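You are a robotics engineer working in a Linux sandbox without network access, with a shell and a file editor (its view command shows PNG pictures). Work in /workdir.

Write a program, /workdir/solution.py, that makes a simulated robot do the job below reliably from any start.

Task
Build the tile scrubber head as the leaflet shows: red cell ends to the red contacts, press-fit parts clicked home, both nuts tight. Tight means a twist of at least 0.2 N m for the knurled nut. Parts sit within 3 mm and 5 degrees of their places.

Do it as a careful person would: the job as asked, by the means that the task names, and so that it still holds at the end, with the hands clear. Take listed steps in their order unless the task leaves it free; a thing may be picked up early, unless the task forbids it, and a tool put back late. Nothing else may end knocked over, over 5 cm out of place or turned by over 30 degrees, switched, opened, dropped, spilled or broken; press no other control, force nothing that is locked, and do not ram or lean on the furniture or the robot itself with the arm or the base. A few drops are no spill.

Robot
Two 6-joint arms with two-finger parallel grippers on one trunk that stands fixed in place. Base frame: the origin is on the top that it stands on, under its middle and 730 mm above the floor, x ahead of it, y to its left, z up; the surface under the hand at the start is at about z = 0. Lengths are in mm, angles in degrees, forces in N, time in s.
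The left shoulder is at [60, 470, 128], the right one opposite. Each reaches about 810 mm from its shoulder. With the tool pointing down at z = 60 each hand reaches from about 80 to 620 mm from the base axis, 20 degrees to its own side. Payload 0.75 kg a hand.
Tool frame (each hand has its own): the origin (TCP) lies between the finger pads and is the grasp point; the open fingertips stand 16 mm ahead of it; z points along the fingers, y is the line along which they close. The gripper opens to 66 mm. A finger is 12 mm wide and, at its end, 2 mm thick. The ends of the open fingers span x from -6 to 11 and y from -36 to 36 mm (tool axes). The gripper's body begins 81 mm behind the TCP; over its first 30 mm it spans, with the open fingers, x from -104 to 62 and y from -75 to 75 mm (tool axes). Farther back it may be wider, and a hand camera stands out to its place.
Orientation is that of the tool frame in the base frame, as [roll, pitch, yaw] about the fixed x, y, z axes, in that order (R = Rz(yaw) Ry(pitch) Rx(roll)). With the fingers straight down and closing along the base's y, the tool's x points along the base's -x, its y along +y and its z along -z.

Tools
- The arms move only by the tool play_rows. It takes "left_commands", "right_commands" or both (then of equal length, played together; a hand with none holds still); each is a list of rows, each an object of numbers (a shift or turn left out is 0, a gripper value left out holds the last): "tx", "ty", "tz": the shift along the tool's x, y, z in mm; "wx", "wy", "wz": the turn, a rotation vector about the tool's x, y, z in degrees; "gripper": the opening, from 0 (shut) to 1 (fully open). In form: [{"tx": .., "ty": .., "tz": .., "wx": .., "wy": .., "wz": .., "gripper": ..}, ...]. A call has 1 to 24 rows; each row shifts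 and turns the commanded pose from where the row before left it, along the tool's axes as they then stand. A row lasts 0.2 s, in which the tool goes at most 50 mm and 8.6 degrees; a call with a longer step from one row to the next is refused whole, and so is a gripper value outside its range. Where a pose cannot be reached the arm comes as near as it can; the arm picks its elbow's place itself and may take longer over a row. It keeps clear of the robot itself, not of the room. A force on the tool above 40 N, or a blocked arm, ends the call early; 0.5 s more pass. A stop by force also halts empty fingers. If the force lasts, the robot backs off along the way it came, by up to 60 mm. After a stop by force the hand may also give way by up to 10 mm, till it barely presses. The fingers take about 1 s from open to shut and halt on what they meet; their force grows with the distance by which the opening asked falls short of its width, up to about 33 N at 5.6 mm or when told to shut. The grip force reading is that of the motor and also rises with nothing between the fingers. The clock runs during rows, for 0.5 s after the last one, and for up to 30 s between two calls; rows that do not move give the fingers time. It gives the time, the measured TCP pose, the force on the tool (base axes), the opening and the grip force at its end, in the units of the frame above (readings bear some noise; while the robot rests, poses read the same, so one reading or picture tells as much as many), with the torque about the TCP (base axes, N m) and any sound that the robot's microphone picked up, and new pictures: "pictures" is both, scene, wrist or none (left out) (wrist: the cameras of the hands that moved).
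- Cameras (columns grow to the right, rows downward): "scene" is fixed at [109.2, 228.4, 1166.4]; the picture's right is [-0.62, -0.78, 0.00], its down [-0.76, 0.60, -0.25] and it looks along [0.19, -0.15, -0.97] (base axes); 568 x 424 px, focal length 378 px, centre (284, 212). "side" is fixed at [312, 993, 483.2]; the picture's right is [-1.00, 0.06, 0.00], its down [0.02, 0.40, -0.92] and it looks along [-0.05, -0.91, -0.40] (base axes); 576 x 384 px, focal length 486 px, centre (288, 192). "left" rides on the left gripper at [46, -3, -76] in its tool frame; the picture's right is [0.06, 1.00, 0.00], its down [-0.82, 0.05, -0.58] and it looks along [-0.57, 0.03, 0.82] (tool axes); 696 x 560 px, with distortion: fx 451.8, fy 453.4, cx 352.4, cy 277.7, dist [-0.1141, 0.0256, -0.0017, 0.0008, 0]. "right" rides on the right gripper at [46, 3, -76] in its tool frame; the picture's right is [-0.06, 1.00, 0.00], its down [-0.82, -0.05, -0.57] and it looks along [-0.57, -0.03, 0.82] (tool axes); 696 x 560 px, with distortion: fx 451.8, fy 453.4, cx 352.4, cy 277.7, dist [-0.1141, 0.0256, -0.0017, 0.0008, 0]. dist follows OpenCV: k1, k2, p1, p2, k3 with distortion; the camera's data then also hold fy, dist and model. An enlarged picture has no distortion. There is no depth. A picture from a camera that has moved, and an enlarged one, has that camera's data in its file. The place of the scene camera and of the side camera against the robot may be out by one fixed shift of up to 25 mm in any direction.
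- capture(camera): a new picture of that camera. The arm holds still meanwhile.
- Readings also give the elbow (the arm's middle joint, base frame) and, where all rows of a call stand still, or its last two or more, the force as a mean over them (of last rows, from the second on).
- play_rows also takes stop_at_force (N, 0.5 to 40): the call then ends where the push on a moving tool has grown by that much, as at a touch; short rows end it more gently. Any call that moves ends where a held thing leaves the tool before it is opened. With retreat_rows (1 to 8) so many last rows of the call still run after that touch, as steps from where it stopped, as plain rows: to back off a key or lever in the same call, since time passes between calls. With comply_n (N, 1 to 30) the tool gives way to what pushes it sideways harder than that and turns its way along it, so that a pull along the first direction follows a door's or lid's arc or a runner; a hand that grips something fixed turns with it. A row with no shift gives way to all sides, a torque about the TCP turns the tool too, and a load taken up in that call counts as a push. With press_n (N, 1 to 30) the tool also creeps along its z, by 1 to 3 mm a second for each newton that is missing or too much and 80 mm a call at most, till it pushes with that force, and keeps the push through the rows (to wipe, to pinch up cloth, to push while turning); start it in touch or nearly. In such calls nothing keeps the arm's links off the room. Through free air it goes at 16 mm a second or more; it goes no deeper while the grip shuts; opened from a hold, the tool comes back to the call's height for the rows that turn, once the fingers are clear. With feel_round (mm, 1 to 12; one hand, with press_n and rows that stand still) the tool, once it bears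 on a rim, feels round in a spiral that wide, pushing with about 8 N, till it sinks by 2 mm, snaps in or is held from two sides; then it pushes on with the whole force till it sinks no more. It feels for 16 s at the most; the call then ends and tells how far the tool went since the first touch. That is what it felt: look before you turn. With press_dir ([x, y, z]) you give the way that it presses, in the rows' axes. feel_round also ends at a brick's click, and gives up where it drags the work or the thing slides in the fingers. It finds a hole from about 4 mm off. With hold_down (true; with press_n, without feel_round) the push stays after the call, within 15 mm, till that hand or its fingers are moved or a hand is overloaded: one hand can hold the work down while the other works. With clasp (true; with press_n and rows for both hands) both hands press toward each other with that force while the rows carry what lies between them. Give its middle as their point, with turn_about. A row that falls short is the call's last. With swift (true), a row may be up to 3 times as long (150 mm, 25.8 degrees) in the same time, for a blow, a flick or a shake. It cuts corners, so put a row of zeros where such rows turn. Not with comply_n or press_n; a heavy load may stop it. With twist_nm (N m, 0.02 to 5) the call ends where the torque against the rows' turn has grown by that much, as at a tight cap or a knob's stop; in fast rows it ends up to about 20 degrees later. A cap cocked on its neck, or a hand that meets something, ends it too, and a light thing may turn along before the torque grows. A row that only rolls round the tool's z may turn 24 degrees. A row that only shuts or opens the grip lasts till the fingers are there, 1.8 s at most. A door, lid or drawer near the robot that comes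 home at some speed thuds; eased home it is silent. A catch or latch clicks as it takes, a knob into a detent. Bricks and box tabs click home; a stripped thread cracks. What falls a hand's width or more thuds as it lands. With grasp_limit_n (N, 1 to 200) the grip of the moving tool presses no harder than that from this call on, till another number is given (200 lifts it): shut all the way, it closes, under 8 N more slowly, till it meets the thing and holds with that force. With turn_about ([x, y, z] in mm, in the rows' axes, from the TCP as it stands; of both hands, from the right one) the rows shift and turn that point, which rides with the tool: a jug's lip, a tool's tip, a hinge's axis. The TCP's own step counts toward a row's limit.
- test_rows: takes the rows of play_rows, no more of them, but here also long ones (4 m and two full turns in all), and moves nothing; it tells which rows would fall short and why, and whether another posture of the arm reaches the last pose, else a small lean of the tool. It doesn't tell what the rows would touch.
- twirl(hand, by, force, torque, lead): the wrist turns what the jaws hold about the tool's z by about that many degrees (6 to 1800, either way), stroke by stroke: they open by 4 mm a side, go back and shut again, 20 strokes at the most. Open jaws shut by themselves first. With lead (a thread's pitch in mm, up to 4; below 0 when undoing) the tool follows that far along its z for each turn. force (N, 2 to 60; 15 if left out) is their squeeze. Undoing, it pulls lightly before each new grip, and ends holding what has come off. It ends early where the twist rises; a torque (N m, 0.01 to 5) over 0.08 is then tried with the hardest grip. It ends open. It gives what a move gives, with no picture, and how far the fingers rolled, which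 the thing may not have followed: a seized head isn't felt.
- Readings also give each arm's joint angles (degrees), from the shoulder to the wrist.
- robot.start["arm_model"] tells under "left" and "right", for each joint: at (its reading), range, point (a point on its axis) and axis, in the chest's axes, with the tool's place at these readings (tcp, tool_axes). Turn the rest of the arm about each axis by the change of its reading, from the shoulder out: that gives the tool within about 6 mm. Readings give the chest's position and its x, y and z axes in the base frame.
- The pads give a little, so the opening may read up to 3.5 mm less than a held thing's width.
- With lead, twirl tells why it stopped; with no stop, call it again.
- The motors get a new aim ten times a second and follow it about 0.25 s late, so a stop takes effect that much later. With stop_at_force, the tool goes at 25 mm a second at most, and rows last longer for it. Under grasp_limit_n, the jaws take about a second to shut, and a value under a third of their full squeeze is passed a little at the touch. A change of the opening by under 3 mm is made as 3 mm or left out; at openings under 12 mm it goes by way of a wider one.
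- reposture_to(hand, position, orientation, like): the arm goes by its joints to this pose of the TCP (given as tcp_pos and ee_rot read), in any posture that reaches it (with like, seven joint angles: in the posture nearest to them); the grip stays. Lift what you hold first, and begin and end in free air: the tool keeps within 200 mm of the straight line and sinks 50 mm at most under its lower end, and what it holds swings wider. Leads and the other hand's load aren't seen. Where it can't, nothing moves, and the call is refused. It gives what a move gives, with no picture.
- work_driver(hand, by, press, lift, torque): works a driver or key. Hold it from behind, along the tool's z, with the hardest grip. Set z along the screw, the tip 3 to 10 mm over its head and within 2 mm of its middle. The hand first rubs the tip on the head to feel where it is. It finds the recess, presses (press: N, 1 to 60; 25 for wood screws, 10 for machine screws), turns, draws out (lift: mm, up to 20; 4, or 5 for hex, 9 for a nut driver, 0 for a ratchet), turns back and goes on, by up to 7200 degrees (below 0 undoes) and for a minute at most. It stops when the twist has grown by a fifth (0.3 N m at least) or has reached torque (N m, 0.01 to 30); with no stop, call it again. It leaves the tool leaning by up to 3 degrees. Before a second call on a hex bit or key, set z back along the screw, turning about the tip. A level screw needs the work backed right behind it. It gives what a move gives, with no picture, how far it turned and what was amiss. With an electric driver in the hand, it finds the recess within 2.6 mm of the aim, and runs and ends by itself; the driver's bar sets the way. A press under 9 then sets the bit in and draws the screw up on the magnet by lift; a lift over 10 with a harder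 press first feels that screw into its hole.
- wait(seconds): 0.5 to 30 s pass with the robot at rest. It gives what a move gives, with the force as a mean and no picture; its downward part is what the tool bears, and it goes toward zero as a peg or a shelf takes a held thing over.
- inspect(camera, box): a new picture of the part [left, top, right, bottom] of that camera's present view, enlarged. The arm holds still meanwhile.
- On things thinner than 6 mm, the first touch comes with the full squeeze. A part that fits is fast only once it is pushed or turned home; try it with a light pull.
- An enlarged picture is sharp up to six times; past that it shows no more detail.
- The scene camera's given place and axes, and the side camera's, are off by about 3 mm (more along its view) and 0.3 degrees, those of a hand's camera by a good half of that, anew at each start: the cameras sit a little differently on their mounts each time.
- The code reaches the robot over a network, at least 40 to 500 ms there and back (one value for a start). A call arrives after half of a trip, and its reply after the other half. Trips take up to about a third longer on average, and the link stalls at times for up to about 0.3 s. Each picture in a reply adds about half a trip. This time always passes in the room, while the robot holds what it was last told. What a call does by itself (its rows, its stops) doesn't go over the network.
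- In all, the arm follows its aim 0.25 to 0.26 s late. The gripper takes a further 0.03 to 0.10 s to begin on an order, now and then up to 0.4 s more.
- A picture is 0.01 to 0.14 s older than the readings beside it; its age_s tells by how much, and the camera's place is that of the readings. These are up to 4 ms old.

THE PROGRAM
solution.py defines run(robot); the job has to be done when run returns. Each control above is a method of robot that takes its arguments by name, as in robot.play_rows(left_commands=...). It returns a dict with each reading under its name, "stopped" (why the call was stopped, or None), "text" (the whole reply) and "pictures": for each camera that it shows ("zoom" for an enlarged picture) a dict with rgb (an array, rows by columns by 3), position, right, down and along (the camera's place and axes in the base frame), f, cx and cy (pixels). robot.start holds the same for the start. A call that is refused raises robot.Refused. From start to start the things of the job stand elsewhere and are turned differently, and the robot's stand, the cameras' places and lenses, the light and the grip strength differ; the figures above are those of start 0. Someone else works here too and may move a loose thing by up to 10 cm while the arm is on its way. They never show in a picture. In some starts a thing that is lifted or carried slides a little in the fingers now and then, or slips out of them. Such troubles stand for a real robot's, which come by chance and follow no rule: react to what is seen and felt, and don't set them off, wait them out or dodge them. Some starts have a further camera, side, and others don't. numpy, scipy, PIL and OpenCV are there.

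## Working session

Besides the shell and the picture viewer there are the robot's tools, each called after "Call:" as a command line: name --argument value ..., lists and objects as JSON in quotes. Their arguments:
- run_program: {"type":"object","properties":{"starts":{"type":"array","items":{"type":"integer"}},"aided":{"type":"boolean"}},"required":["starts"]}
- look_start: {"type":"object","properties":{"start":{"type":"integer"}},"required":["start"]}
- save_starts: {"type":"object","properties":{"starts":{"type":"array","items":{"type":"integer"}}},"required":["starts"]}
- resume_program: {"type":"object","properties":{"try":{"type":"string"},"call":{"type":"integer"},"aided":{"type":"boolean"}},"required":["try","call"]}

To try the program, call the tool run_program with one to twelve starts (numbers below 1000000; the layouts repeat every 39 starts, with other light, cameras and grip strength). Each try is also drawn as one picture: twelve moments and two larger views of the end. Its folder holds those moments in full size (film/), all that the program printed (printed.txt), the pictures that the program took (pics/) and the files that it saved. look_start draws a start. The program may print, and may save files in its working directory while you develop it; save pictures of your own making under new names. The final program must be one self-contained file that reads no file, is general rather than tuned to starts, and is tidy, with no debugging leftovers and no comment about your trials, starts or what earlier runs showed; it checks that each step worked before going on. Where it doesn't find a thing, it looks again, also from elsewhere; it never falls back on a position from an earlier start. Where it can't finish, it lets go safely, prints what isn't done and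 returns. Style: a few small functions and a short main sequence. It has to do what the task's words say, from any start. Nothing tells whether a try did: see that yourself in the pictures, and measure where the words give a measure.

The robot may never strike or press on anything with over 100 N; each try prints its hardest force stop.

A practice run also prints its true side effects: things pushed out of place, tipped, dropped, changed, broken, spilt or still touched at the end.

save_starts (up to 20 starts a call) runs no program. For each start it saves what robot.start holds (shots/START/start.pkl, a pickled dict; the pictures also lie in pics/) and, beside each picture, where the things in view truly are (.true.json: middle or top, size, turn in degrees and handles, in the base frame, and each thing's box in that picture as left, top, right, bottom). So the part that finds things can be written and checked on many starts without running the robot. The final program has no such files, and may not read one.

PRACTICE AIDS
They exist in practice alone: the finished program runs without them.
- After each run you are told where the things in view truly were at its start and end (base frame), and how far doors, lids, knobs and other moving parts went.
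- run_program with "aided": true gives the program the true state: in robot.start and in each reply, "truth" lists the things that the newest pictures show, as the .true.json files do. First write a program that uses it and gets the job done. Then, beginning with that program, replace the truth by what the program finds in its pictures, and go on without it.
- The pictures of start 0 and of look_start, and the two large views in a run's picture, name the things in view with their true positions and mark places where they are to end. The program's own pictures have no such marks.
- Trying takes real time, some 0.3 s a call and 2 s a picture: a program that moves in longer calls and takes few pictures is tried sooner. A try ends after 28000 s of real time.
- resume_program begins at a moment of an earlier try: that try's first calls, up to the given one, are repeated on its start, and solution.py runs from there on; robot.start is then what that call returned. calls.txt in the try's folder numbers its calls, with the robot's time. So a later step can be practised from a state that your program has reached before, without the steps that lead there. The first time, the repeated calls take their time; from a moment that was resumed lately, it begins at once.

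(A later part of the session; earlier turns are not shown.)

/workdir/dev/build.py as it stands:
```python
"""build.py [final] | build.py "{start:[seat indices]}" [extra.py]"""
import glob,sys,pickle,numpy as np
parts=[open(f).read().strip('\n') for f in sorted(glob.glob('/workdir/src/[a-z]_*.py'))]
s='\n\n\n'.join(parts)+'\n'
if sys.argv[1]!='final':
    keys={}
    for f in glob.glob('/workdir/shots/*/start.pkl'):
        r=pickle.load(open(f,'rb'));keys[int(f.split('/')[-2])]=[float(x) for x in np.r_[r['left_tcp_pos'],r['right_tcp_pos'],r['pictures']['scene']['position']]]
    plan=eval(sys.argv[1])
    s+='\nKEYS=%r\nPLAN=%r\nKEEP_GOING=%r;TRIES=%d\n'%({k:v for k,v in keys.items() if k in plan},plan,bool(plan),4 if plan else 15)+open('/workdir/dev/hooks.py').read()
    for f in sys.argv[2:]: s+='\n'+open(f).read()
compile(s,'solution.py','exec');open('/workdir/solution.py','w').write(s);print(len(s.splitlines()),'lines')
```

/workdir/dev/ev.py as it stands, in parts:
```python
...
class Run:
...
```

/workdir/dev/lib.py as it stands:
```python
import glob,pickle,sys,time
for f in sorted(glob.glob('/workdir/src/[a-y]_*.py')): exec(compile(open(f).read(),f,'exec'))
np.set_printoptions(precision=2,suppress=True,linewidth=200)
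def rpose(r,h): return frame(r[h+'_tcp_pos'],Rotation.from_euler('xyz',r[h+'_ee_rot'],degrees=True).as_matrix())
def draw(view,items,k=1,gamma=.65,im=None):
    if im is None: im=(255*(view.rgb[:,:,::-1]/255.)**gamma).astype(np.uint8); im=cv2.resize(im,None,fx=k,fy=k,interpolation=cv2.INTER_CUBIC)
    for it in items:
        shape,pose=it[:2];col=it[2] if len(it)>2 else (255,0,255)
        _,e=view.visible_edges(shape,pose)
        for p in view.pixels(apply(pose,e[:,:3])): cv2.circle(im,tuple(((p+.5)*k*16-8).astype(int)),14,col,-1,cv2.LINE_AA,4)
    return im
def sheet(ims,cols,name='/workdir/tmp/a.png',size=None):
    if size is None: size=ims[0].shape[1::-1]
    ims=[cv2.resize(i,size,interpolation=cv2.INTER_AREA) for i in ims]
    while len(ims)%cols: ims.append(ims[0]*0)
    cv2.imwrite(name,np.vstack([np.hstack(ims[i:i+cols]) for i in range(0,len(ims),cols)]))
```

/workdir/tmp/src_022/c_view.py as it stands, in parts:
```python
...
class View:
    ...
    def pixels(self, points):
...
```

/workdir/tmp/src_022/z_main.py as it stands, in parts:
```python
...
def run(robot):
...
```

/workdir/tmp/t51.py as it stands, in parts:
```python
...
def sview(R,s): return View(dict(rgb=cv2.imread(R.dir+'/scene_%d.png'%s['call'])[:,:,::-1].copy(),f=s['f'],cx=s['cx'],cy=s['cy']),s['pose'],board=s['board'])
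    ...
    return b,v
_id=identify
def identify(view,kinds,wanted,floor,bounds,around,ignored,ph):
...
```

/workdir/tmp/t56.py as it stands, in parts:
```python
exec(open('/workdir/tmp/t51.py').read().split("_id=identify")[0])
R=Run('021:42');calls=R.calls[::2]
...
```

```bash
cd /workdir
python3 dev/build.py final; for s in 117 81 84 88 51 52 53 54 55 56 57 58; do f=runs/022_start$s/trace.txt; echo "== $s snaps $(grep -c 'HEARD.*snap' $f) pops $(grep -c 'HEARD.*pop' $f) other: $(grep HEARD $f | grep -v -E 'snap|pop' | cut -c13-70 | tr '\n' ';') $(grep END $f | cut -c13-36)"; awk '/ PART /{p=$4} /HEARD/{if($0~/snap/)s=s" "p; if($0~/pop/)s=s" pop"p} / roll /{for(i=1;i<=NF;i++)if($i=="M"){if($(i+1)>m[p])m[p]=$(i+1); l[p]=$(i+1)}} END{print "   clicks:"s"  twist max/last", m[11],l[11],m[12],l[12]}' $f; awk '/ PART /{p=$4" "$5} /SETBACK/{if($0!~/in dip|in press/)print "   "p": "$0}' $f | cut -c1-130; done
```

```text
2194 lines
== 117 snaps 8 pops 0 other:  END cpu 251 wall 8576 [[
   clicks: 0 1 2 3 4 7 17 18  twist max/last 0.53 0.53 0.43 0.43
   1 control:   78  199.7 SETBACK in insert the part has skidded off its seat
   12 knurled:  339  895.5 SETBACK in line_up the part slipped out of the fingers
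   12 knurled:  366  938.2 SETBACK in set_down the part slipped out of the fingers
== 81 snaps 8 pops 0 other: HEARD thud; END cpu 216 wall 8400 [[
   clicks: 0 1 2 3 4 7 17 18  twist max/last 0.45 0.45 0.48 0.48
   12 knurled:  296  809.1 SETBACK in set_down the part slipped out of the fingers
== 84 snaps 8 pops 0 other:  END cpu 217 wall 8696 [[
   clicks: 0 1 2 3 4 7 17 18  twist max/last 0.44 0.44 0.42 0.42
   0 fuse:   34  113.5 SETBACK in approach the part is not where it was seen
== 88 snaps 8 pops 0 other:  END cpu 210 wall 8341 [[
   clicks: 0 1 2 3 4 7 17 18  twist max/last 0.46 0.46 0.40 0.40
== 51 snaps 8 pops 0 other:  END cpu 222 wall 8528 [[
   clicks: 0 1 2 3 4 7 17 18  twist max/last 0.40 0.38 0.41 0.41
   2 motor:  108  282.5 SETBACK in measure the part has swung in the fingers
   17 brush:  497 1268.8 SETBACK in insert the part has skidded off its seat
== 52 snaps 8 pops 0 other:  END cpu 193 wall 6551 [[
   clicks: 0 1 2 3 4 7 17 18  twist max/last 0.40 0.40 0.51 0.46
== 53 snaps 8 pops 0 other:  END cpu 256 wall 8824 [[
   clicks: 0 1 2 3 4 7 17 18  twist max/last 0.51 0.51 0.37 0.23
   0 fuse:   36   99.2 SETBACK in place there is no way to set the part down as it is held
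   0 fuse:   41  110.0 SETBACK in place there is no way to set the part down as it is held
   15 brush:  507 1188.1 SETBACK in pick the part has moved
== 54 snaps 8 pops 0 other:  END cpu 211 wall 8402 [[
   clicks: 0 1 2 3 4 7 17 18  twist max/last 0.45 0.45 0.42 0.42
== 55 snaps 8 pops 0 other:  END cpu 209 wall 9423 [[
   clicks: 0 1 2 3 4 7 17 18  twist max/last 0.54 0.54 0.41 0.39
   18 brush:  519 1331.3 SETBACK in insert the part has skidded off its seat
   18 brush:  522 1343.8 SETBACK in lift the part is stuck
== 56 snaps 8 pops 0 other:  END cpu 253 wall 10785 [
   clicks: 0 1 2 3 4 7 17 18  twist max/last 0.47 0.47 0.38 0.38
   7 pinion:  203  577.0 SETBACK in tamp the part does not click home
   7 pinion:  246  652.7 SETBACK in tamp the part does not click home
== 57 snaps 8 pops 0 other:  END cpu 234 wall 8851 [[
   clicks: 0 1 2 3 4 7 17 18  twist max/last 0.50 0.50 0.50 0.50
   14 driving:  445 1133.0 SETBACK in pick the part has moved
   15 brush:  478 1199.6 SETBACK in pick the part has moved
== 58 snaps 8 pops 0 other:  END cpu 279 wall 8809 [[
   clicks: 0 1 2 3 4 7 17 18  twist max/last 0.55 0.55 0.40 0.40
   2 motor:   97  232.6 SETBACK in set_down the part slipped out of the fingers
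   2 motor:  116  269.4 SETBACK in approach the part is not where it was seen
   11 knurled:  397  940.0 SETBACK in screw_down the nut is not seen to sit on the plate
   15 brush:  553 1250.6 SETBACK in let_go the part slipped out of the fingers
```

```bash
cd /workdir && ls runs/022_start56 runs/022_start56/film | head -50 | tr '\n' ' '; python3 -c "
import cv2
print(cv2.imread('runs/022_start56/film.png').shape)"
```

```text
runs/022_start56: calls.txt film film.png log.pkl pics printed.txt scene_16.png scene_222.png scene_265.png scene_317.png scene_327.png scene_329.png scene_332.png scene_335.png scene_338.png solution.py trace.txt  runs/022_start56/film: 00_0s.png 01_66s.png 02_105s.png 03_171s.png 04_244s.png 05_388s.png 06_541s.png 07_809s.png 08_956s.png 09_1183s.png 10_1384s.png 11_1646s.png (1000, 1280, 3)
```

```bash
cd /workdir && python3 - <<'EOF'
import cv2,numpy as np,glob
ims=[]
for s in (117,81,84,88,51,52,53,54,55,56,57,58):
    im=cv2.imread('runs/022_start%d/film.png'%s)[520:1000]
    cv2.putText(im,str(s),(8,60),0,1.4,(0,0,255),3);ims.append(cv2.resize(im,(960,360),interpolation=cv2.INTER_AREA))
cv2.imwrite('tmp/a.png',np.vstack([np.hstack(ims[i:i+2]) for i in range(0,12,2)]))
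EOF
awk '/ PART 12 /{p=1} / PART 13 /{p=0} p' runs/022_start53/trace.txt | grep -E "roll|SEEN" | tail -22 | cut -c1-150
```

```text
 461 1094.0   roll 20 J6 -69.8 tip [55.2  2.5 69.6] w25.5 M 0.03 F [5.3, 6.7, 1.7] 33.2
 462 1094.8   roll 20 J6 -49.9 tip [56.2  2.1 70.3] w25.3 M 0.03 F [11.7, 14.9, 6.9] 33.2
 463 1095.6   roll 20 J6 -29.7 tip [57.1  2.2 70.7] w24.9 M 0.02 F [-3.7, -5.8, 0.6] 32.9
 464 1096.5   roll 20 J6 -9.5 tip [57.6  1.3 70.4] w24.1 M 0.05 F [4.1, 4.0, 0.0] 33.0
 465 1097.2   roll 20 J6 9.8 tip [58.   0.7 70.1] w24.1 M 0.17 F [9.7, 11.2, 1.2] 32.5
 466 1098.0   roll 7 J6 17.0 tip [58.4  0.6 70.1] w24.4 M 0.19 F [-0.1, -0.2, -0.7] 32.8
 467 1098.8   roll 7 J6 24.1 tip [58.4  0.3 70.4] w24.6 M 0.18 F [1.6, 2.2, 1.2] 33.2
 468 1099.7   roll 7 J6 31.1 tip [58.5  0.1 70.3] w24.8 M 0.20 F [2.9, 2.9, 0.0] 32.9
 469 1100.6   roll 7 J6 38.1 tip [58.4 -0.3 70.3] w25.1 M 0.22 F [-11.2, -15.6, -1.9] 32.8
 470 1101.4   roll 7 J6 45.4 tip [58.5 -0.5 70.2] w25.1 M 0.14 F [7.4, 9.2, 4.5] 33.2
 471 1102.2   roll 20 J6 65.2 tip [58.2 -0.8 70.1] w25.3 M 0.10 F [9.5, 10.2, 10.1] 32.8
 472 1102.9   roll 20 J6 85.1 tip [57.9 -1.3 69.7] w25.5 M 0.11 F [-7.6, -12.1, -0.6] 33.0
 473 1105.9   roll -175 J6 -88.8 tip [55.1  1.7 70.9] w43.5 M -0.03 F [7.9, 11.7, 3.9] 0.1
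 473 1105.9   SEEN s0.70 e68 [ 0.5  0.  -5.7  0.  -0.7  0. ]
 475 1110.2   roll 0 J6 -88.6 tip [55.6  1.3 69.3] w25.6 M 0.02 F [4.1, 6.5, 3.2] 33.2
 476 1110.9   roll 20 J6 -70.1 tip [56.   1.8 69.4] w25.6 M 0.20 F [14.9, 18.2, 9.5] 33.1
 477 1111.7   roll 7 J6 -63.3 tip [55.9  1.9 69.7] w25.6 M 0.36 F [-13.3, -17.5, -3.2] 33.1
 478 1112.5   roll 7 J6 -56.5 tip [56.3  1.7 69.6] w25.6 M 0.37 F [9.4, 10.2, 5.2] 32.7
 479 1113.2   roll 7 J6 -49.1 tip [56.8  1.1 69.5] w25.8 M 0.30 F [4.5, 6.2, 2.4] 32.8
 480 1114.1   roll 7 J6 -41.6 tip [56.7  0.1 69.4] w25.3 M 0.16 F [-8.0, -11.0, 0.8] 32.5
 481 1115.0   roll 7 J6 -35.0 tip [57.  -0.4 69.1] w24.8 M 0.23 F [12.0, 11.3, 6.5] 32.8
 482 1118.2   SEEN s0.67 e64 [ 0.8  0.3 -6.  -0.8 -1.  -0. ]
```

View /workdir/tmp/a.png

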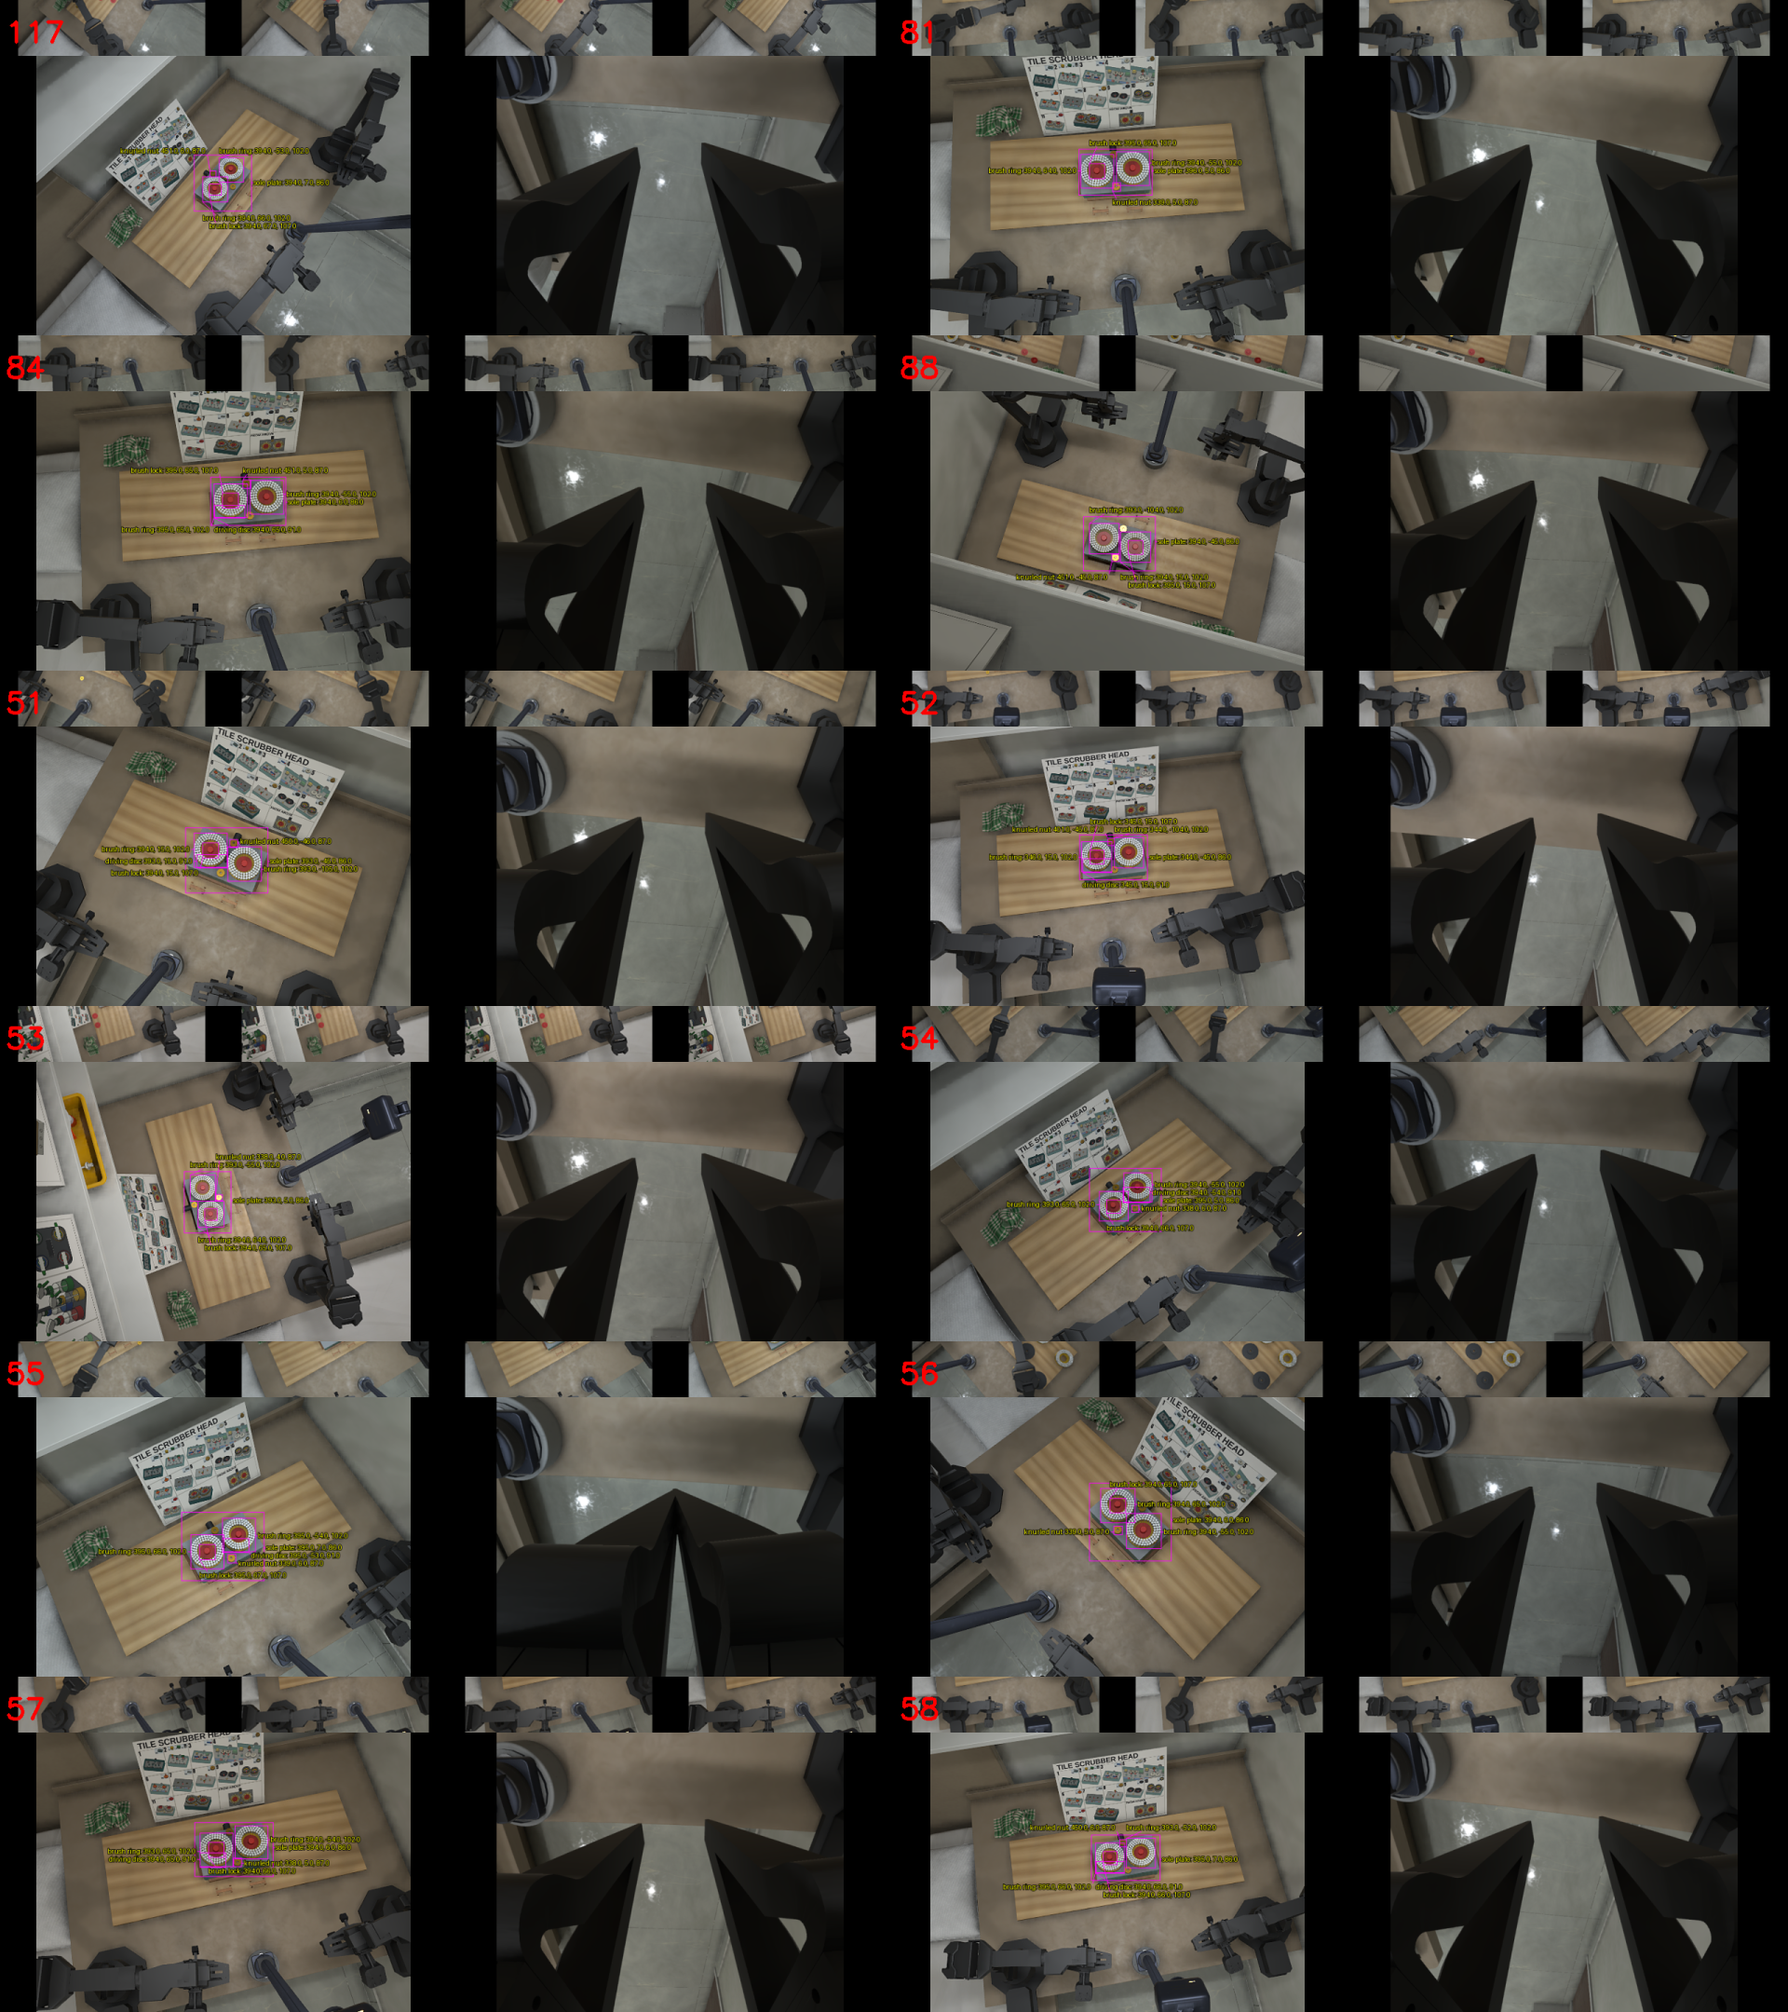

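```bash
cd /workdir && cat > tmp/t58.py <<'EOF'
exec(open('/workdir/tmp/t51.py').read().split("_id=identify")[0])
ims=[]
for s_ in sys.argv[2:]:
    R=Run(sys.argv[1]+':'+s_);s=[x for x in R.scenes if 'loose' in x and len(x['fitted'])==10][0];v=sview(R,s)
    Y,X=np.meshgrid(np.arange(130,-130,-.58),np.arange(85,-85,-.58));px=v.pixels(np.dstack([X,Y,0*X+42])).astype(np.float32)
    im=(255*(cv2.remap(v.rgb,px,None,cv2.INTER_CUBIC)[:,:,::-1]/255.)**.6).astype(np.uint8);cv2.putText(im,s_,(4,24),0,.9,(0,0,255),2);ims.append(im)
sheet(ims,4,size=ims[0].shape[1::-1])
EOF
python3 tmp/t58.py 022 117 81 84 88 51 52 53 54 55 56 57 58; cat dev/replay.py | cut -c1-220
```

```text
exec(open('/workdir/dev/lib.py').read())
import json,resource
def load(f):
    p=json.load(open(f[:-4]+'.json'));p['rgb']=cv2.imread(f)[:,:,::-1].copy();return p
class Replay:
    """first survey of a run, from its pictures"""
    def __init__(s,run,start):
        s.start=pickle.load(open(f'/workdir/shots/{start}/start.pkl','rb'));d=f'/workdir/runs/{run}_start{start}/pics/'
        s.scene=load(sorted(glob.glob(d+'*_scene.png'))[1]);s.zooms=[load(f) for f in sorted(glob.glob(d+'*_zoom.png'))[:16]];s.Refused=KeyError
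    def capture(s,camera): return dict(pictures=dict(scene=s.scene))
    def inspect(s,camera,box):
        k=s.zooms[0]['f']/s.scene['f'];c=((s.scene['cx']-box[0])*k,(s.scene['cy']-box[1])*k)
        z=min(s.zooms,key=lambda z:abs(z['cx']-c[0])+abs(z['cy']-c[1]));return dict(pictures=dict(zoom=z))
Bench.use=lambda b,a:None
def mem(): return resource.getrusage(0).ru_maxrss//1024
if __name__=='__main__':
  for spec in sys.argv[1:]:
    run,s=spec.split(':');t=time.time();b=Bench(Replay(run,s))
    try: b.survey();print(spec,b.origin,'missing',[k.name for g in KIN for k in b.missing(g)],'%.0f s'%(time.time()-t),mem(),'MB')
    except Exception as e: print(spec,'FAIL',e)
```

View /workdir/tmp/a.png

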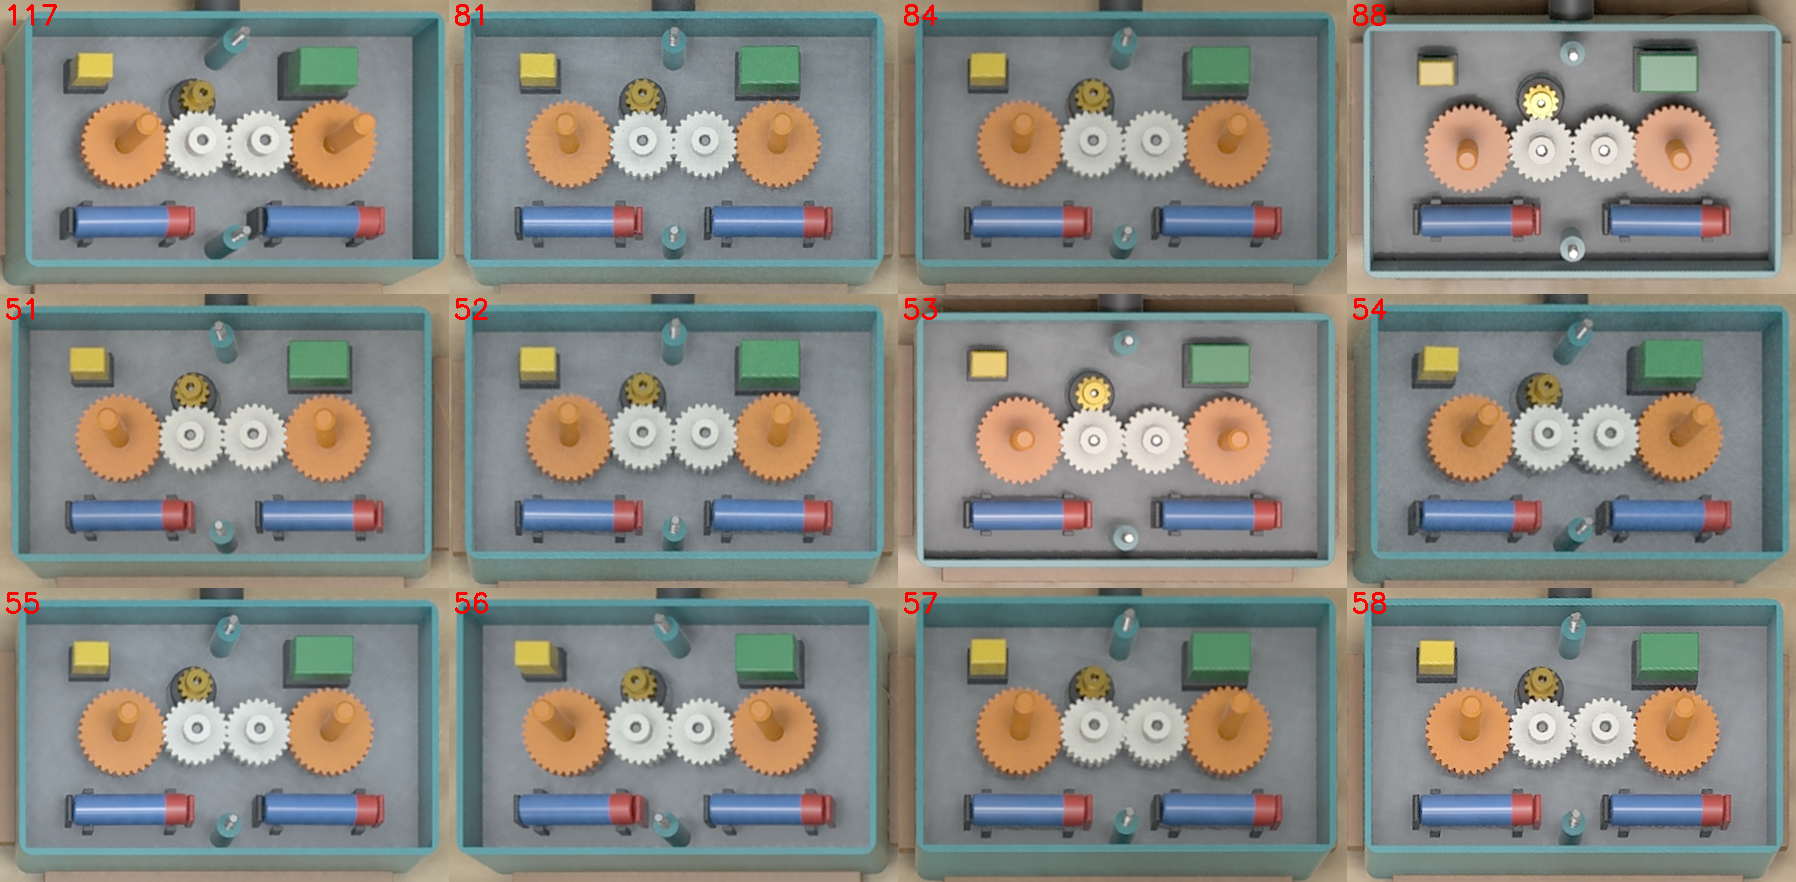

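```bash
cd /workdir && wc -l solution.py && python3 - <<'E'
import ast, builtins, sys
src=open('solution.py').read()
t=ast.parse(src)
import symtable
st=symtable.symtable(src,'solution.py','exec')
top={s.get_name() for s in st.get_symbols() if s.is_assigned() or s.is_imported() or s.is_namespace()}
bad=set()
def walk(tb):
    for s in tb.get_symbols():
        if s.is_global() and s.is_referenced() and s.get_name() not in top and not hasattr(builtins,s.get_name()):
            bad.add((tb.get_name(),s.get_name()))
    for c in tb.get_children(): walk(c)
walk(st)
print('undefined',bad)
used={n.id for n in ast.walk(t) if isinstance(n,ast.Name) and isinstance(n.ctx,ast.Load)}|{n.attr for n in ast.walk(t) if isinstance(n,ast.Attribute)}
print('unused top',sorted(top-used))
print([ast.unparse(n) for n in t.body if isinstance(n,(ast.Import,ast.ImportFrom))])
E
grep -n -i -E "open\(|imwrite|pickle|debug|trace|truth|trial|earlier run|start [0-9]|TODO|XXX" solution.py | cut -c1-160 | head -20; python3 -c "import solution; print('import ok')"; grep -n "print(" solution.py | cut -c1-170 | head -30
```

```text
2194 solution.py
undefined set()
unused top ['run']
['import collections', 'import functools', 'import itertools', 'import math', 'import re', 'import cv2', 'import numpy as np', 'from scipy.optimize import linear_sum_assignment', 'from scipy.spatial import ConvexHull, cKDTree', 'from scipy.spatial.transform import Rotation']
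397:    def trace(self, edges, pose):
453:        points, pixels, normals = view.trace(edges, pose)
480:    _, pixels, normals = view.trace(edges, pose)
import ok
2182:            print(f"Setback: {trouble}")
2192:        print("Not done:", ", ".join(seat.kind.name for seat in undone) or "the whole job")
2194:        print("All parts are fitted and both nuts are tight.")
```

```bash
cd /workdir && ls; ls dev | head -60; cat dev/build.py | head -80
```

```text
dev
pics
runs
shots
solution.py
src
start0
tmp
base0.py
base1.py
build.py
colours.py
ed.py
ev.py
exp1.py
exp2.py
exp3.py
exp4.py
fake.py
fitlib.py
hooks.py
housing.py
lib.py
mc.py
mcl.py
parts.py
replay.py
tsight.py
tsurvey.py
x_press.py
x_resume.py
x_tamp.py
"""build.py [final] | build.py "{start:[seat indices]}" [extra.py]"""
import glob,sys,pickle,numpy as np
parts=[open(f).read().strip('\n') for f in sorted(glob.glob('/workdir/src/[a-z]_*.py'))]
s='\n\n\n'.join(parts)+'\n'
if sys.argv[1]!='final':
    keys={}
    for f in glob.glob('/workdir/shots/*/start.pkl'):
        r=pickle.load(open(f,'rb'));keys[int(f.split('/')[-2])]=[float(x) for x in np.r_[r['left_tcp_pos'],r['right_tcp_pos'],r['pictures']['scene']['position']]]
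    plan=eval(sys.argv[1])
    s+='\nKEYS=%r\nPLAN=%r\nKEEP_GOING=%r;TRIES=%d\n'%({k:v for k,v in keys.items() if k in plan},plan,bool(plan),4 if plan else 15)+open('/workdir/dev/hooks.py').read()
    for f in sys.argv[2:]: s+='\n'+open(f).read()
compile(s,'solution.py','exec');open('/workdir/solution.py','w').write(s);print(len(s.splitlines()),'lines')
```

```bash
cd /workdir && cut -c1-200 dev/hooks.py | head -120; echo ------; sed -n 2120,2194p solution.py; echo -----; cut -c1-200 dev/replay.py | head -60; nproc; ps aux --sort=-%cpu | head -4 | cut -c1-150
```

```text
# ======== development hooks
import pickle,time,traceback
np.set_printoptions(precision=1,suppress=True,linewidth=200)
WALL=[];CALLS=[];EVENTS=[];LINES=[];NOW=[0.0];BENCH=[None];SCENES=[]
def say(*a): LINES.append('%4d %6.1f '%(len(CALLS),NOW[0])+' '.join(str(x) for x in a))
class Rec:
    def __init__(s,r): s.r=r;s.start=r.start;s.Refused=r.Refused
    def __getattr__(s,name):
        def call(**k):
            try: r=getattr(s.r,name)(**k)
            except s.Refused as e: say('REFUSED',name,str(e)[:300]);raise
            NOW[0]=r.get('time',NOW[0]);WALL.append(time.time())
            rec={a:b for a,b in r.items() if a!='pictures'};rec['pictures']={c:{a:b for a,b in p.items() if a!='rgb'} for c,p in (r.get('pictures') or {}).items()}
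            CALLS.append((name,k,rec))
            if r.get('stopped'): say('STOPPED',r['stopped'][:90])
            if 'out of reach' in r['text']: say('REACH')
            if r.get('heard'): say('HEARD',r['heard'])
            return r
        return call
def wrap(owner,name,after=None,before=None):
    f=owner[name] if isinstance(owner,dict) else getattr(owner,name)
    def g(*a,**k):
        c=before(*a,**k) if before else None
        try: r=f(*a,**k)
        except Exception as e:
            if not getattr(e,'said',0):
                say('SETBACK in',name,str(e)[:90]);e.said=1
                if not isinstance(e,Setback): say('ERROR',traceback.format_exc()[-900:])
            raise
        if after: after(r,c,*a,**k)
        return r
    if isinstance(owner,dict): owner[name]=g
    else: setattr(owner,name,g)
G=globals();LASTFIT=[None];LASTVIEW=[None]
def ev(tag,arm,view,items,**k):
    EVENTS.append(dict(tag=tag,call=view.call,hand=arm.hand,pose=view.pose.copy(),tool=arm.tool(),width=arm.width,board=view.board,items=[(n,p.copy()) for n,p in items],
      fitted=[(p.kind.name,p.pose.copy()) for p in BENCH[0].fitted],errors=arm.errors.copy(),spread=arm.spread.copy(),joints=arm.joints,origin=arm.origin,**k))
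def _hv(v,c,b,a): v.call=len(CALLS);LASTVIEW[0]=v
wrap(Bench,'hand_view',_hv)
def _sv(v,c,b,points):
    cv2.imwrite('scene_%d.png'%len(CALLS),v.rgb[:,:,::-1]);SCENES.append(dict(call=len(CALLS),f=v.focal[0],cx=v.centre[0]+.5,cy=v.centre[1]+.5,pose=v.pose.copy(),board=v.board))
wrap(Bench,'scene_view',_sv)
wrap(Arm,'learn',lambda r,c,a,fit,*x:LASTFIT.__setitem__(0,fit))
def _reg(r,c,b,a,v,w=None): say('  register',r,'s%.2f e%.0f'%(LASTFIT[0].score,LASTFIT[0].evidence) if r else '',gap(c,a.tool()));ev('register',a,v,[],ok=r,prior=c,load=a.load and (a.load.kind.name,a.
wrap(Bench,'register',_reg,lambda b,a,v,w=None:a.tool())
FITS=[];REFS=[]
for n in ('track','recognise'): wrap(G,n,lambda r,c,*a,**k:FITS.append(r))
wrap(G,'polish',lambda r,c,*a,**k:REFS.append(r))
REF=[];wrap(G,'refine',lambda r,c,*a,**k:(REF.append(r),REF.__delitem__(slice(0,-4))))
def _watch(r,c,b,a):
    f=max(REF[-3:],key=lambda f:f.evidence);say('  watch s%.2f e%.0f'%(f.score,f.evidence),gap(c,a.tool()@a.hold));SCENES[-1].update(prior=c,fit=f.pose,tool=a.tool())
wrap(Bench,'watch',_watch,lambda b,a:a.tool()@a.hold)
def _sight(r,c,b,a,p,thorough):
    f=max(FITS,key=lambda f:f.merit+(f.score>SEEN));say('  sight',p.kind.name,r,'T' if thorough else '','m%.2f s%.2f'%(f.merit,f.score),'tilt %.0f'%tilt_of(p.pose),p.middle,'moved',p.middle-apply(c[0]
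    ev('sight',a,LASTVIEW[0],[(p.kind.name,p.pose)],ok=r,prior=c[0],thorough=thorough,loose=[(q.kind.name,q.pose.copy()) for q in b.loose if q is not p])
wrap(Bench,'sight',_sight,lambda b,a,p,thorough:(p.pose.copy(),a.tool(),FITS.clear()))
def _hold(f,c,a,v,*x):
    P=a.tool()@a.hold;say('  hold s%.2f e%.0f'%(f.score,f.evidence),'slid',gap(c,a.hold),'at',P[:3,3],'ax',P[:2,2]*57.3,'F',np.array(a.reply.get(a.hand+'_contact_force')),'w%.1f'%a.width)
    ev('hold',a,v,[(a.load.kind.name,P)],prior=a.tool()@c,score=f.score)
wrap(G,'check_hold',_hold,lambda a,*x:a.hold.copy())
wrap(G,'check_way_round',lambda r,c,a,v:len(a.load.kind.rests)>1 and say('  flipped e%.0f'%REFS[-1].evidence,'FLIP' if c[:3,2]@a.hold[:3,2]<0 else ''),lambda a,v:a.hold.copy())
wrap(G,'approach',lambda r,c,b,p,route:say(' grip',r[0].hand,'w%.0f tooltilt %.0f'%(r[2],180-tilt_of(r[1])),'q',r[0].solve(r[1]).round()))
wrap(Route,'place',lambda r,c,route,a:say(' place','SEAT' if r[1] else 'STAGE tilt %.0f'%tilt_of(r[0]),'tooltilt %.0f'%(180-tilt_of(r[0]@inv(a.hold))),'q',a.solve(r[0]@inv(a.hold)).round()))
wrap(Arm,'stroke',lambda r,c,a,goal,point=(0,0,TIP),*x,**k:say('  stroke from',c,'to',apply(a.tool()-goal,point),gap(goal,a.tool())[3:]),lambda a,goal,point=(0,0,TIP),*x,**k:apply(a.tool()-goal,point)
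wrap(Arm,'dip',lambda r,c,a,depth,push,*x,**k:say('  dip %.1f push %d'%(depth,push),'went',a.tool()[:3,3]-c,'F',np.array(a.reply.get(a.hand+'_contact_force'))),lambda a,*x,**k:a.tool()[:3,3])
wrap(Arm,'let_go',lambda r,c,a,o,rise:say('  let go',o and round(o),'w%.1f'%a.width))
wrap(Arm,'roll',lambda r,c,a,angle,*x,**k:say('  roll %.0f'%angle,'J6 %.1f'%a.joints[5],'tip',apply(a.tool(),(0,0,TIP)),'w%.1f'%a.width,'M %.2f'%a.twist,'F',a.reply.get(a.hand+'_contact_force'),a.repl
wrap(G,'wiggle',lambda r,c,*x:say('  wiggle'))
wrap(G,'line_up',lambda r,c,*x:say(' lined up h %.1f'%r))
wrap(G,'measure',lambda r,c,*x:say('  off',r))
wrap(Arm,'set_fingers',lambda r,c,a,o:say('  fingers %.0f -> %.1f'%(o,a.width),'tip',apply(a.tool(),(PAD,0,TIP))))
def _seen(p,c,b,a,seat,*x):
    f=max(REFS,key=lambda f:f.evidence);say('  SEEN' if p else '  UNSEEN','s%.2f e%.0f'%(f.score,f.evidence),gap(seat.pose,matched(seat.kind,f.pose,seat.pose)));ev('seated',a,LASTVIEW[0],[(seat.kind.n
wrap(G,'seen_at',_seen,lambda *a:REFS.clear())
wrap(G,'fit_part',None,lambda b,seat:say('PART',b.seats.index(seat),seat.kind.name,'cpu %.0f'%time.process_time()))
def _survey(r,c,b):
    say('survey origin',b.origin,'missing',[k.name for g in KIN for k in b.missing(g)],'inside',[p.kind.name for p in b.loose if p.in_housing],'scene moved',c is not None and gap(np.eye(4),c@inv(b.sce
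    SCENES[-1].update(pose=b.scene_pose,loose=[(p.kind.name,p.pose.copy()) for p in b.loose],fitted=[(p.kind.name,p.pose.copy()) for p in b.fitted])
wrap(Bench,'survey',_survey,lambda b:b.scene_pose)
wrap(Bench,'overlook',lambda r,c,b,p,d:say('overlook',p,d,r.hand))
for n in ('pick','set_down','put_back','recover','enter','slide_home','tamp','insert','bring','screw_down','tighten','sight_nut','lift','withdraw'): wrap(G,n)
wrap(G,'tamp',None,lambda b,s:say(' TAMP'));wrap(G,'housing_moved',lambda r,c,*a:say('  housing moved',r))
wrap(Bench,'calibrate');wrap(Bench,'find')
def _init(r,c,b,robot): BENCH[0]=b
wrap(Bench,'__init__',_init)
_persist=persist;START=[None]
def dump():
    open('trace.txt','w').write('\n'.join(LINES)+'\n')
def persist(bench,step,*d,**k):
    if step is fit_part and PLAN.get(START[0]) is not None and bench.seats.index(d[0]) not in PLAN[START[0]]: return True
    ok=_persist(bench,step,*d,tries=TRIES);dump()
    if not ok: say('GAVE UP')
    if not ok and step is fit_part and KEEP_GOING and bench.seats.index(d[0]) not in (8,9,10):
        return _persist(bench,lambda b:recover(b,False),tries=2)
    return ok
_run=run
def run(robot):
    key=np.r_[robot.start['left_tcp_pos'],robot.start['right_tcp_pos'],robot.start['pictures']['scene']['position']]
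    START[0]=next((s for s,k in KEYS.items() if norm(key-k)<.3),None)
    try: _run(Rec(robot))
    except Exception: say(traceback.format_exc());print(traceback.format_exc()[-600:])
    finally:
        say('END cpu %.0f wall %.0f'%(time.process_time(),WALL[-1]-WALL[0]),[a.lags.round(2).tolist() for a in BENCH[0].arms]);dump()
        pickle.dump(dict(wall=WALL,calls=CALLS,events=EVENTS,scenes=SCENES,truth=robot.start.get('truth'),mounts={a.hand:a.mount for a in BENCH[0].arms}),open('log.pkl','wb'))
------
    bench.use(arm)
    arm.travel(bench.grounds()[arm].roomy, arm.raised(arm.solve(astride(arm, seat)), 15), ASTRIDE)
    sight_nut(bench, arm, seat)
    tighten(bench, arm, seat)
    arm.let_go(ASTRIDE, 25)
    if not sight_nut(bench, arm, seat) or nut_height(seat) > 1.5:
        raise Setback("the nut is not seen to sit on the plate")
    seat.part.pose = shifted(seat.pose, -THREAD * UP)


# ---------------------------------------------------------------- the job

def fit_part(bench, seat):
    """Does one step of the leaflet."""
    inside = bench.missing([seat.kind]) or any(part.kind is seat.kind and part.in_housing for part in bench.loose)
    if not seat.tried:
        bench.sounds.clear()
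    elif inside and not seat.part and not (bench.busy and bench.busy.load):
        confirm(bench, bench.overlook(seat.pose[:3, 3] + seat.depth * UP, 190), seat)
    if not seat.part:
        bring(bench, seat)
    if seat.clicks and not bench.arms[0].clicked:
        tamp(bench, seat)
    if seat.kind is NUT:
        screw_down(bench, seat)


def recover(bench, keep):
    """After a setback, lifts the busy hand clear. Unless it is to keep a part that it holds, it lets go and the bench is looked over anew."""
    for arm in bench.arms:
        arm.spread, arm.astray = arm.spread + np.diag(JOLT ** 2), True
    arm = bench.busy
    if arm:
        bench.last_setback = arm.tool()[:3, 3] * (1, 1, 0)
        if arm.load:
            lift(bench, arm)
        else:
            arm.let_go(arm.width + 8, 45)
        bench.use(arm)
        if arm.load and keep:
            return
        if arm.load:
            put_back(bench, arm)
    bench.survey()


def withdraw(bench):
    """Parks both arms, with nothing in their hands."""
    if bench.busy and bench.busy.load:
        recover(bench, keep=False)
    bench.use(None)


def persist(bench, step, *details, tries=15):
    """Does a step, and after a setback tries it again; False if it never works."""
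    for attempt in range(tries):
        try:
            if attempt:
                recover(bench, keep=attempt % 2)
            step(bench, *details)
            return True
        except (Setback, bench.robot.Refused, ValueError, IndexError, cv2.error) as trouble:
            print(f"Setback: {trouble}")
    return False


def run(robot):
    bench = Bench(robot)
    ready = persist(bench, Bench.survey) and all(persist(bench, Bench.calibrate, arm) for arm in bench.arms)
    undone = list(itertools.dropwhile(lambda seat: ready and persist(bench, fit_part, seat), bench.seats))
    persist(bench, withdraw)
    if undone or not ready:
        print("Not done:", ", ".join(seat.kind.name for seat in undone) or "the whole job")
    else:
        print("All parts are fitted and both nuts are tight.")
-----
exec(open('/workdir/dev/lib.py').read())
import json,resource
def load(f):
    p=json.load(open(f[:-4]+'.json'));p['rgb']=cv2.imread(f)[:,:,::-1].copy();return p
class Replay:
    """first survey of a run, from its pictures"""
    def __init__(s,run,start):
        s.start=pickle.load(open(f'/workdir/shots/{start}/start.pkl','rb'));d=f'/workdir/runs/{run}_start{start}/pics/'
        s.scene=load(sorted(glob.glob(d+'*_scene.png'))[1]);s.zooms=[load(f) for f in sorted(glob.glob(d+'*_zoom.png'))[:16]];s.Refused=KeyError
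    def capture(s,camera): return dict(pictures=dict(scene=s.scene))
    def inspect(s,camera,box):
        k=s.zooms[0]['f']/s.scene['f'];c=((s.scene['cx']-box[0])*k,(s.scene['cy']-box[1])*k)
        z=min(s.zooms,key=lambda z:abs(z['cx']-c[0])+abs(z['cy']-c[1]));return dict(pictures=dict(zoom=z))
Bench.use=lambda b,a:None
def mem(): return resource.getrusage(0).ru_maxrss//1024
if __name__=='__main__':
  for spec in sys.argv[1:]:
    run,s=spec.split(':');t=time.time();b=Bench(Replay(run,s))
    try: b.survey();print(spec,b.origin,'missing',[k.name for g in KIN for k in b.missing(g)],'%.0f s'%(time.time()-t),mem(),'MB')
    except Exception as e: print(spec,'FAIL',e)
2
USER       PID %CPU %MEM    VSZ   RSS TTY      STAT START   TIME COMMAND
root         1  0.4  0.4  69052 16512 ?        S<Ll Dec27   9:01 /process_api --firecracker-init --addr 0.0.0.0:2024 --max-ws-buffer-size 32768 --bloc
root     22690  0.1  0.0      0     0 ?        I    07:37   0:00 [kdamond.0]
```

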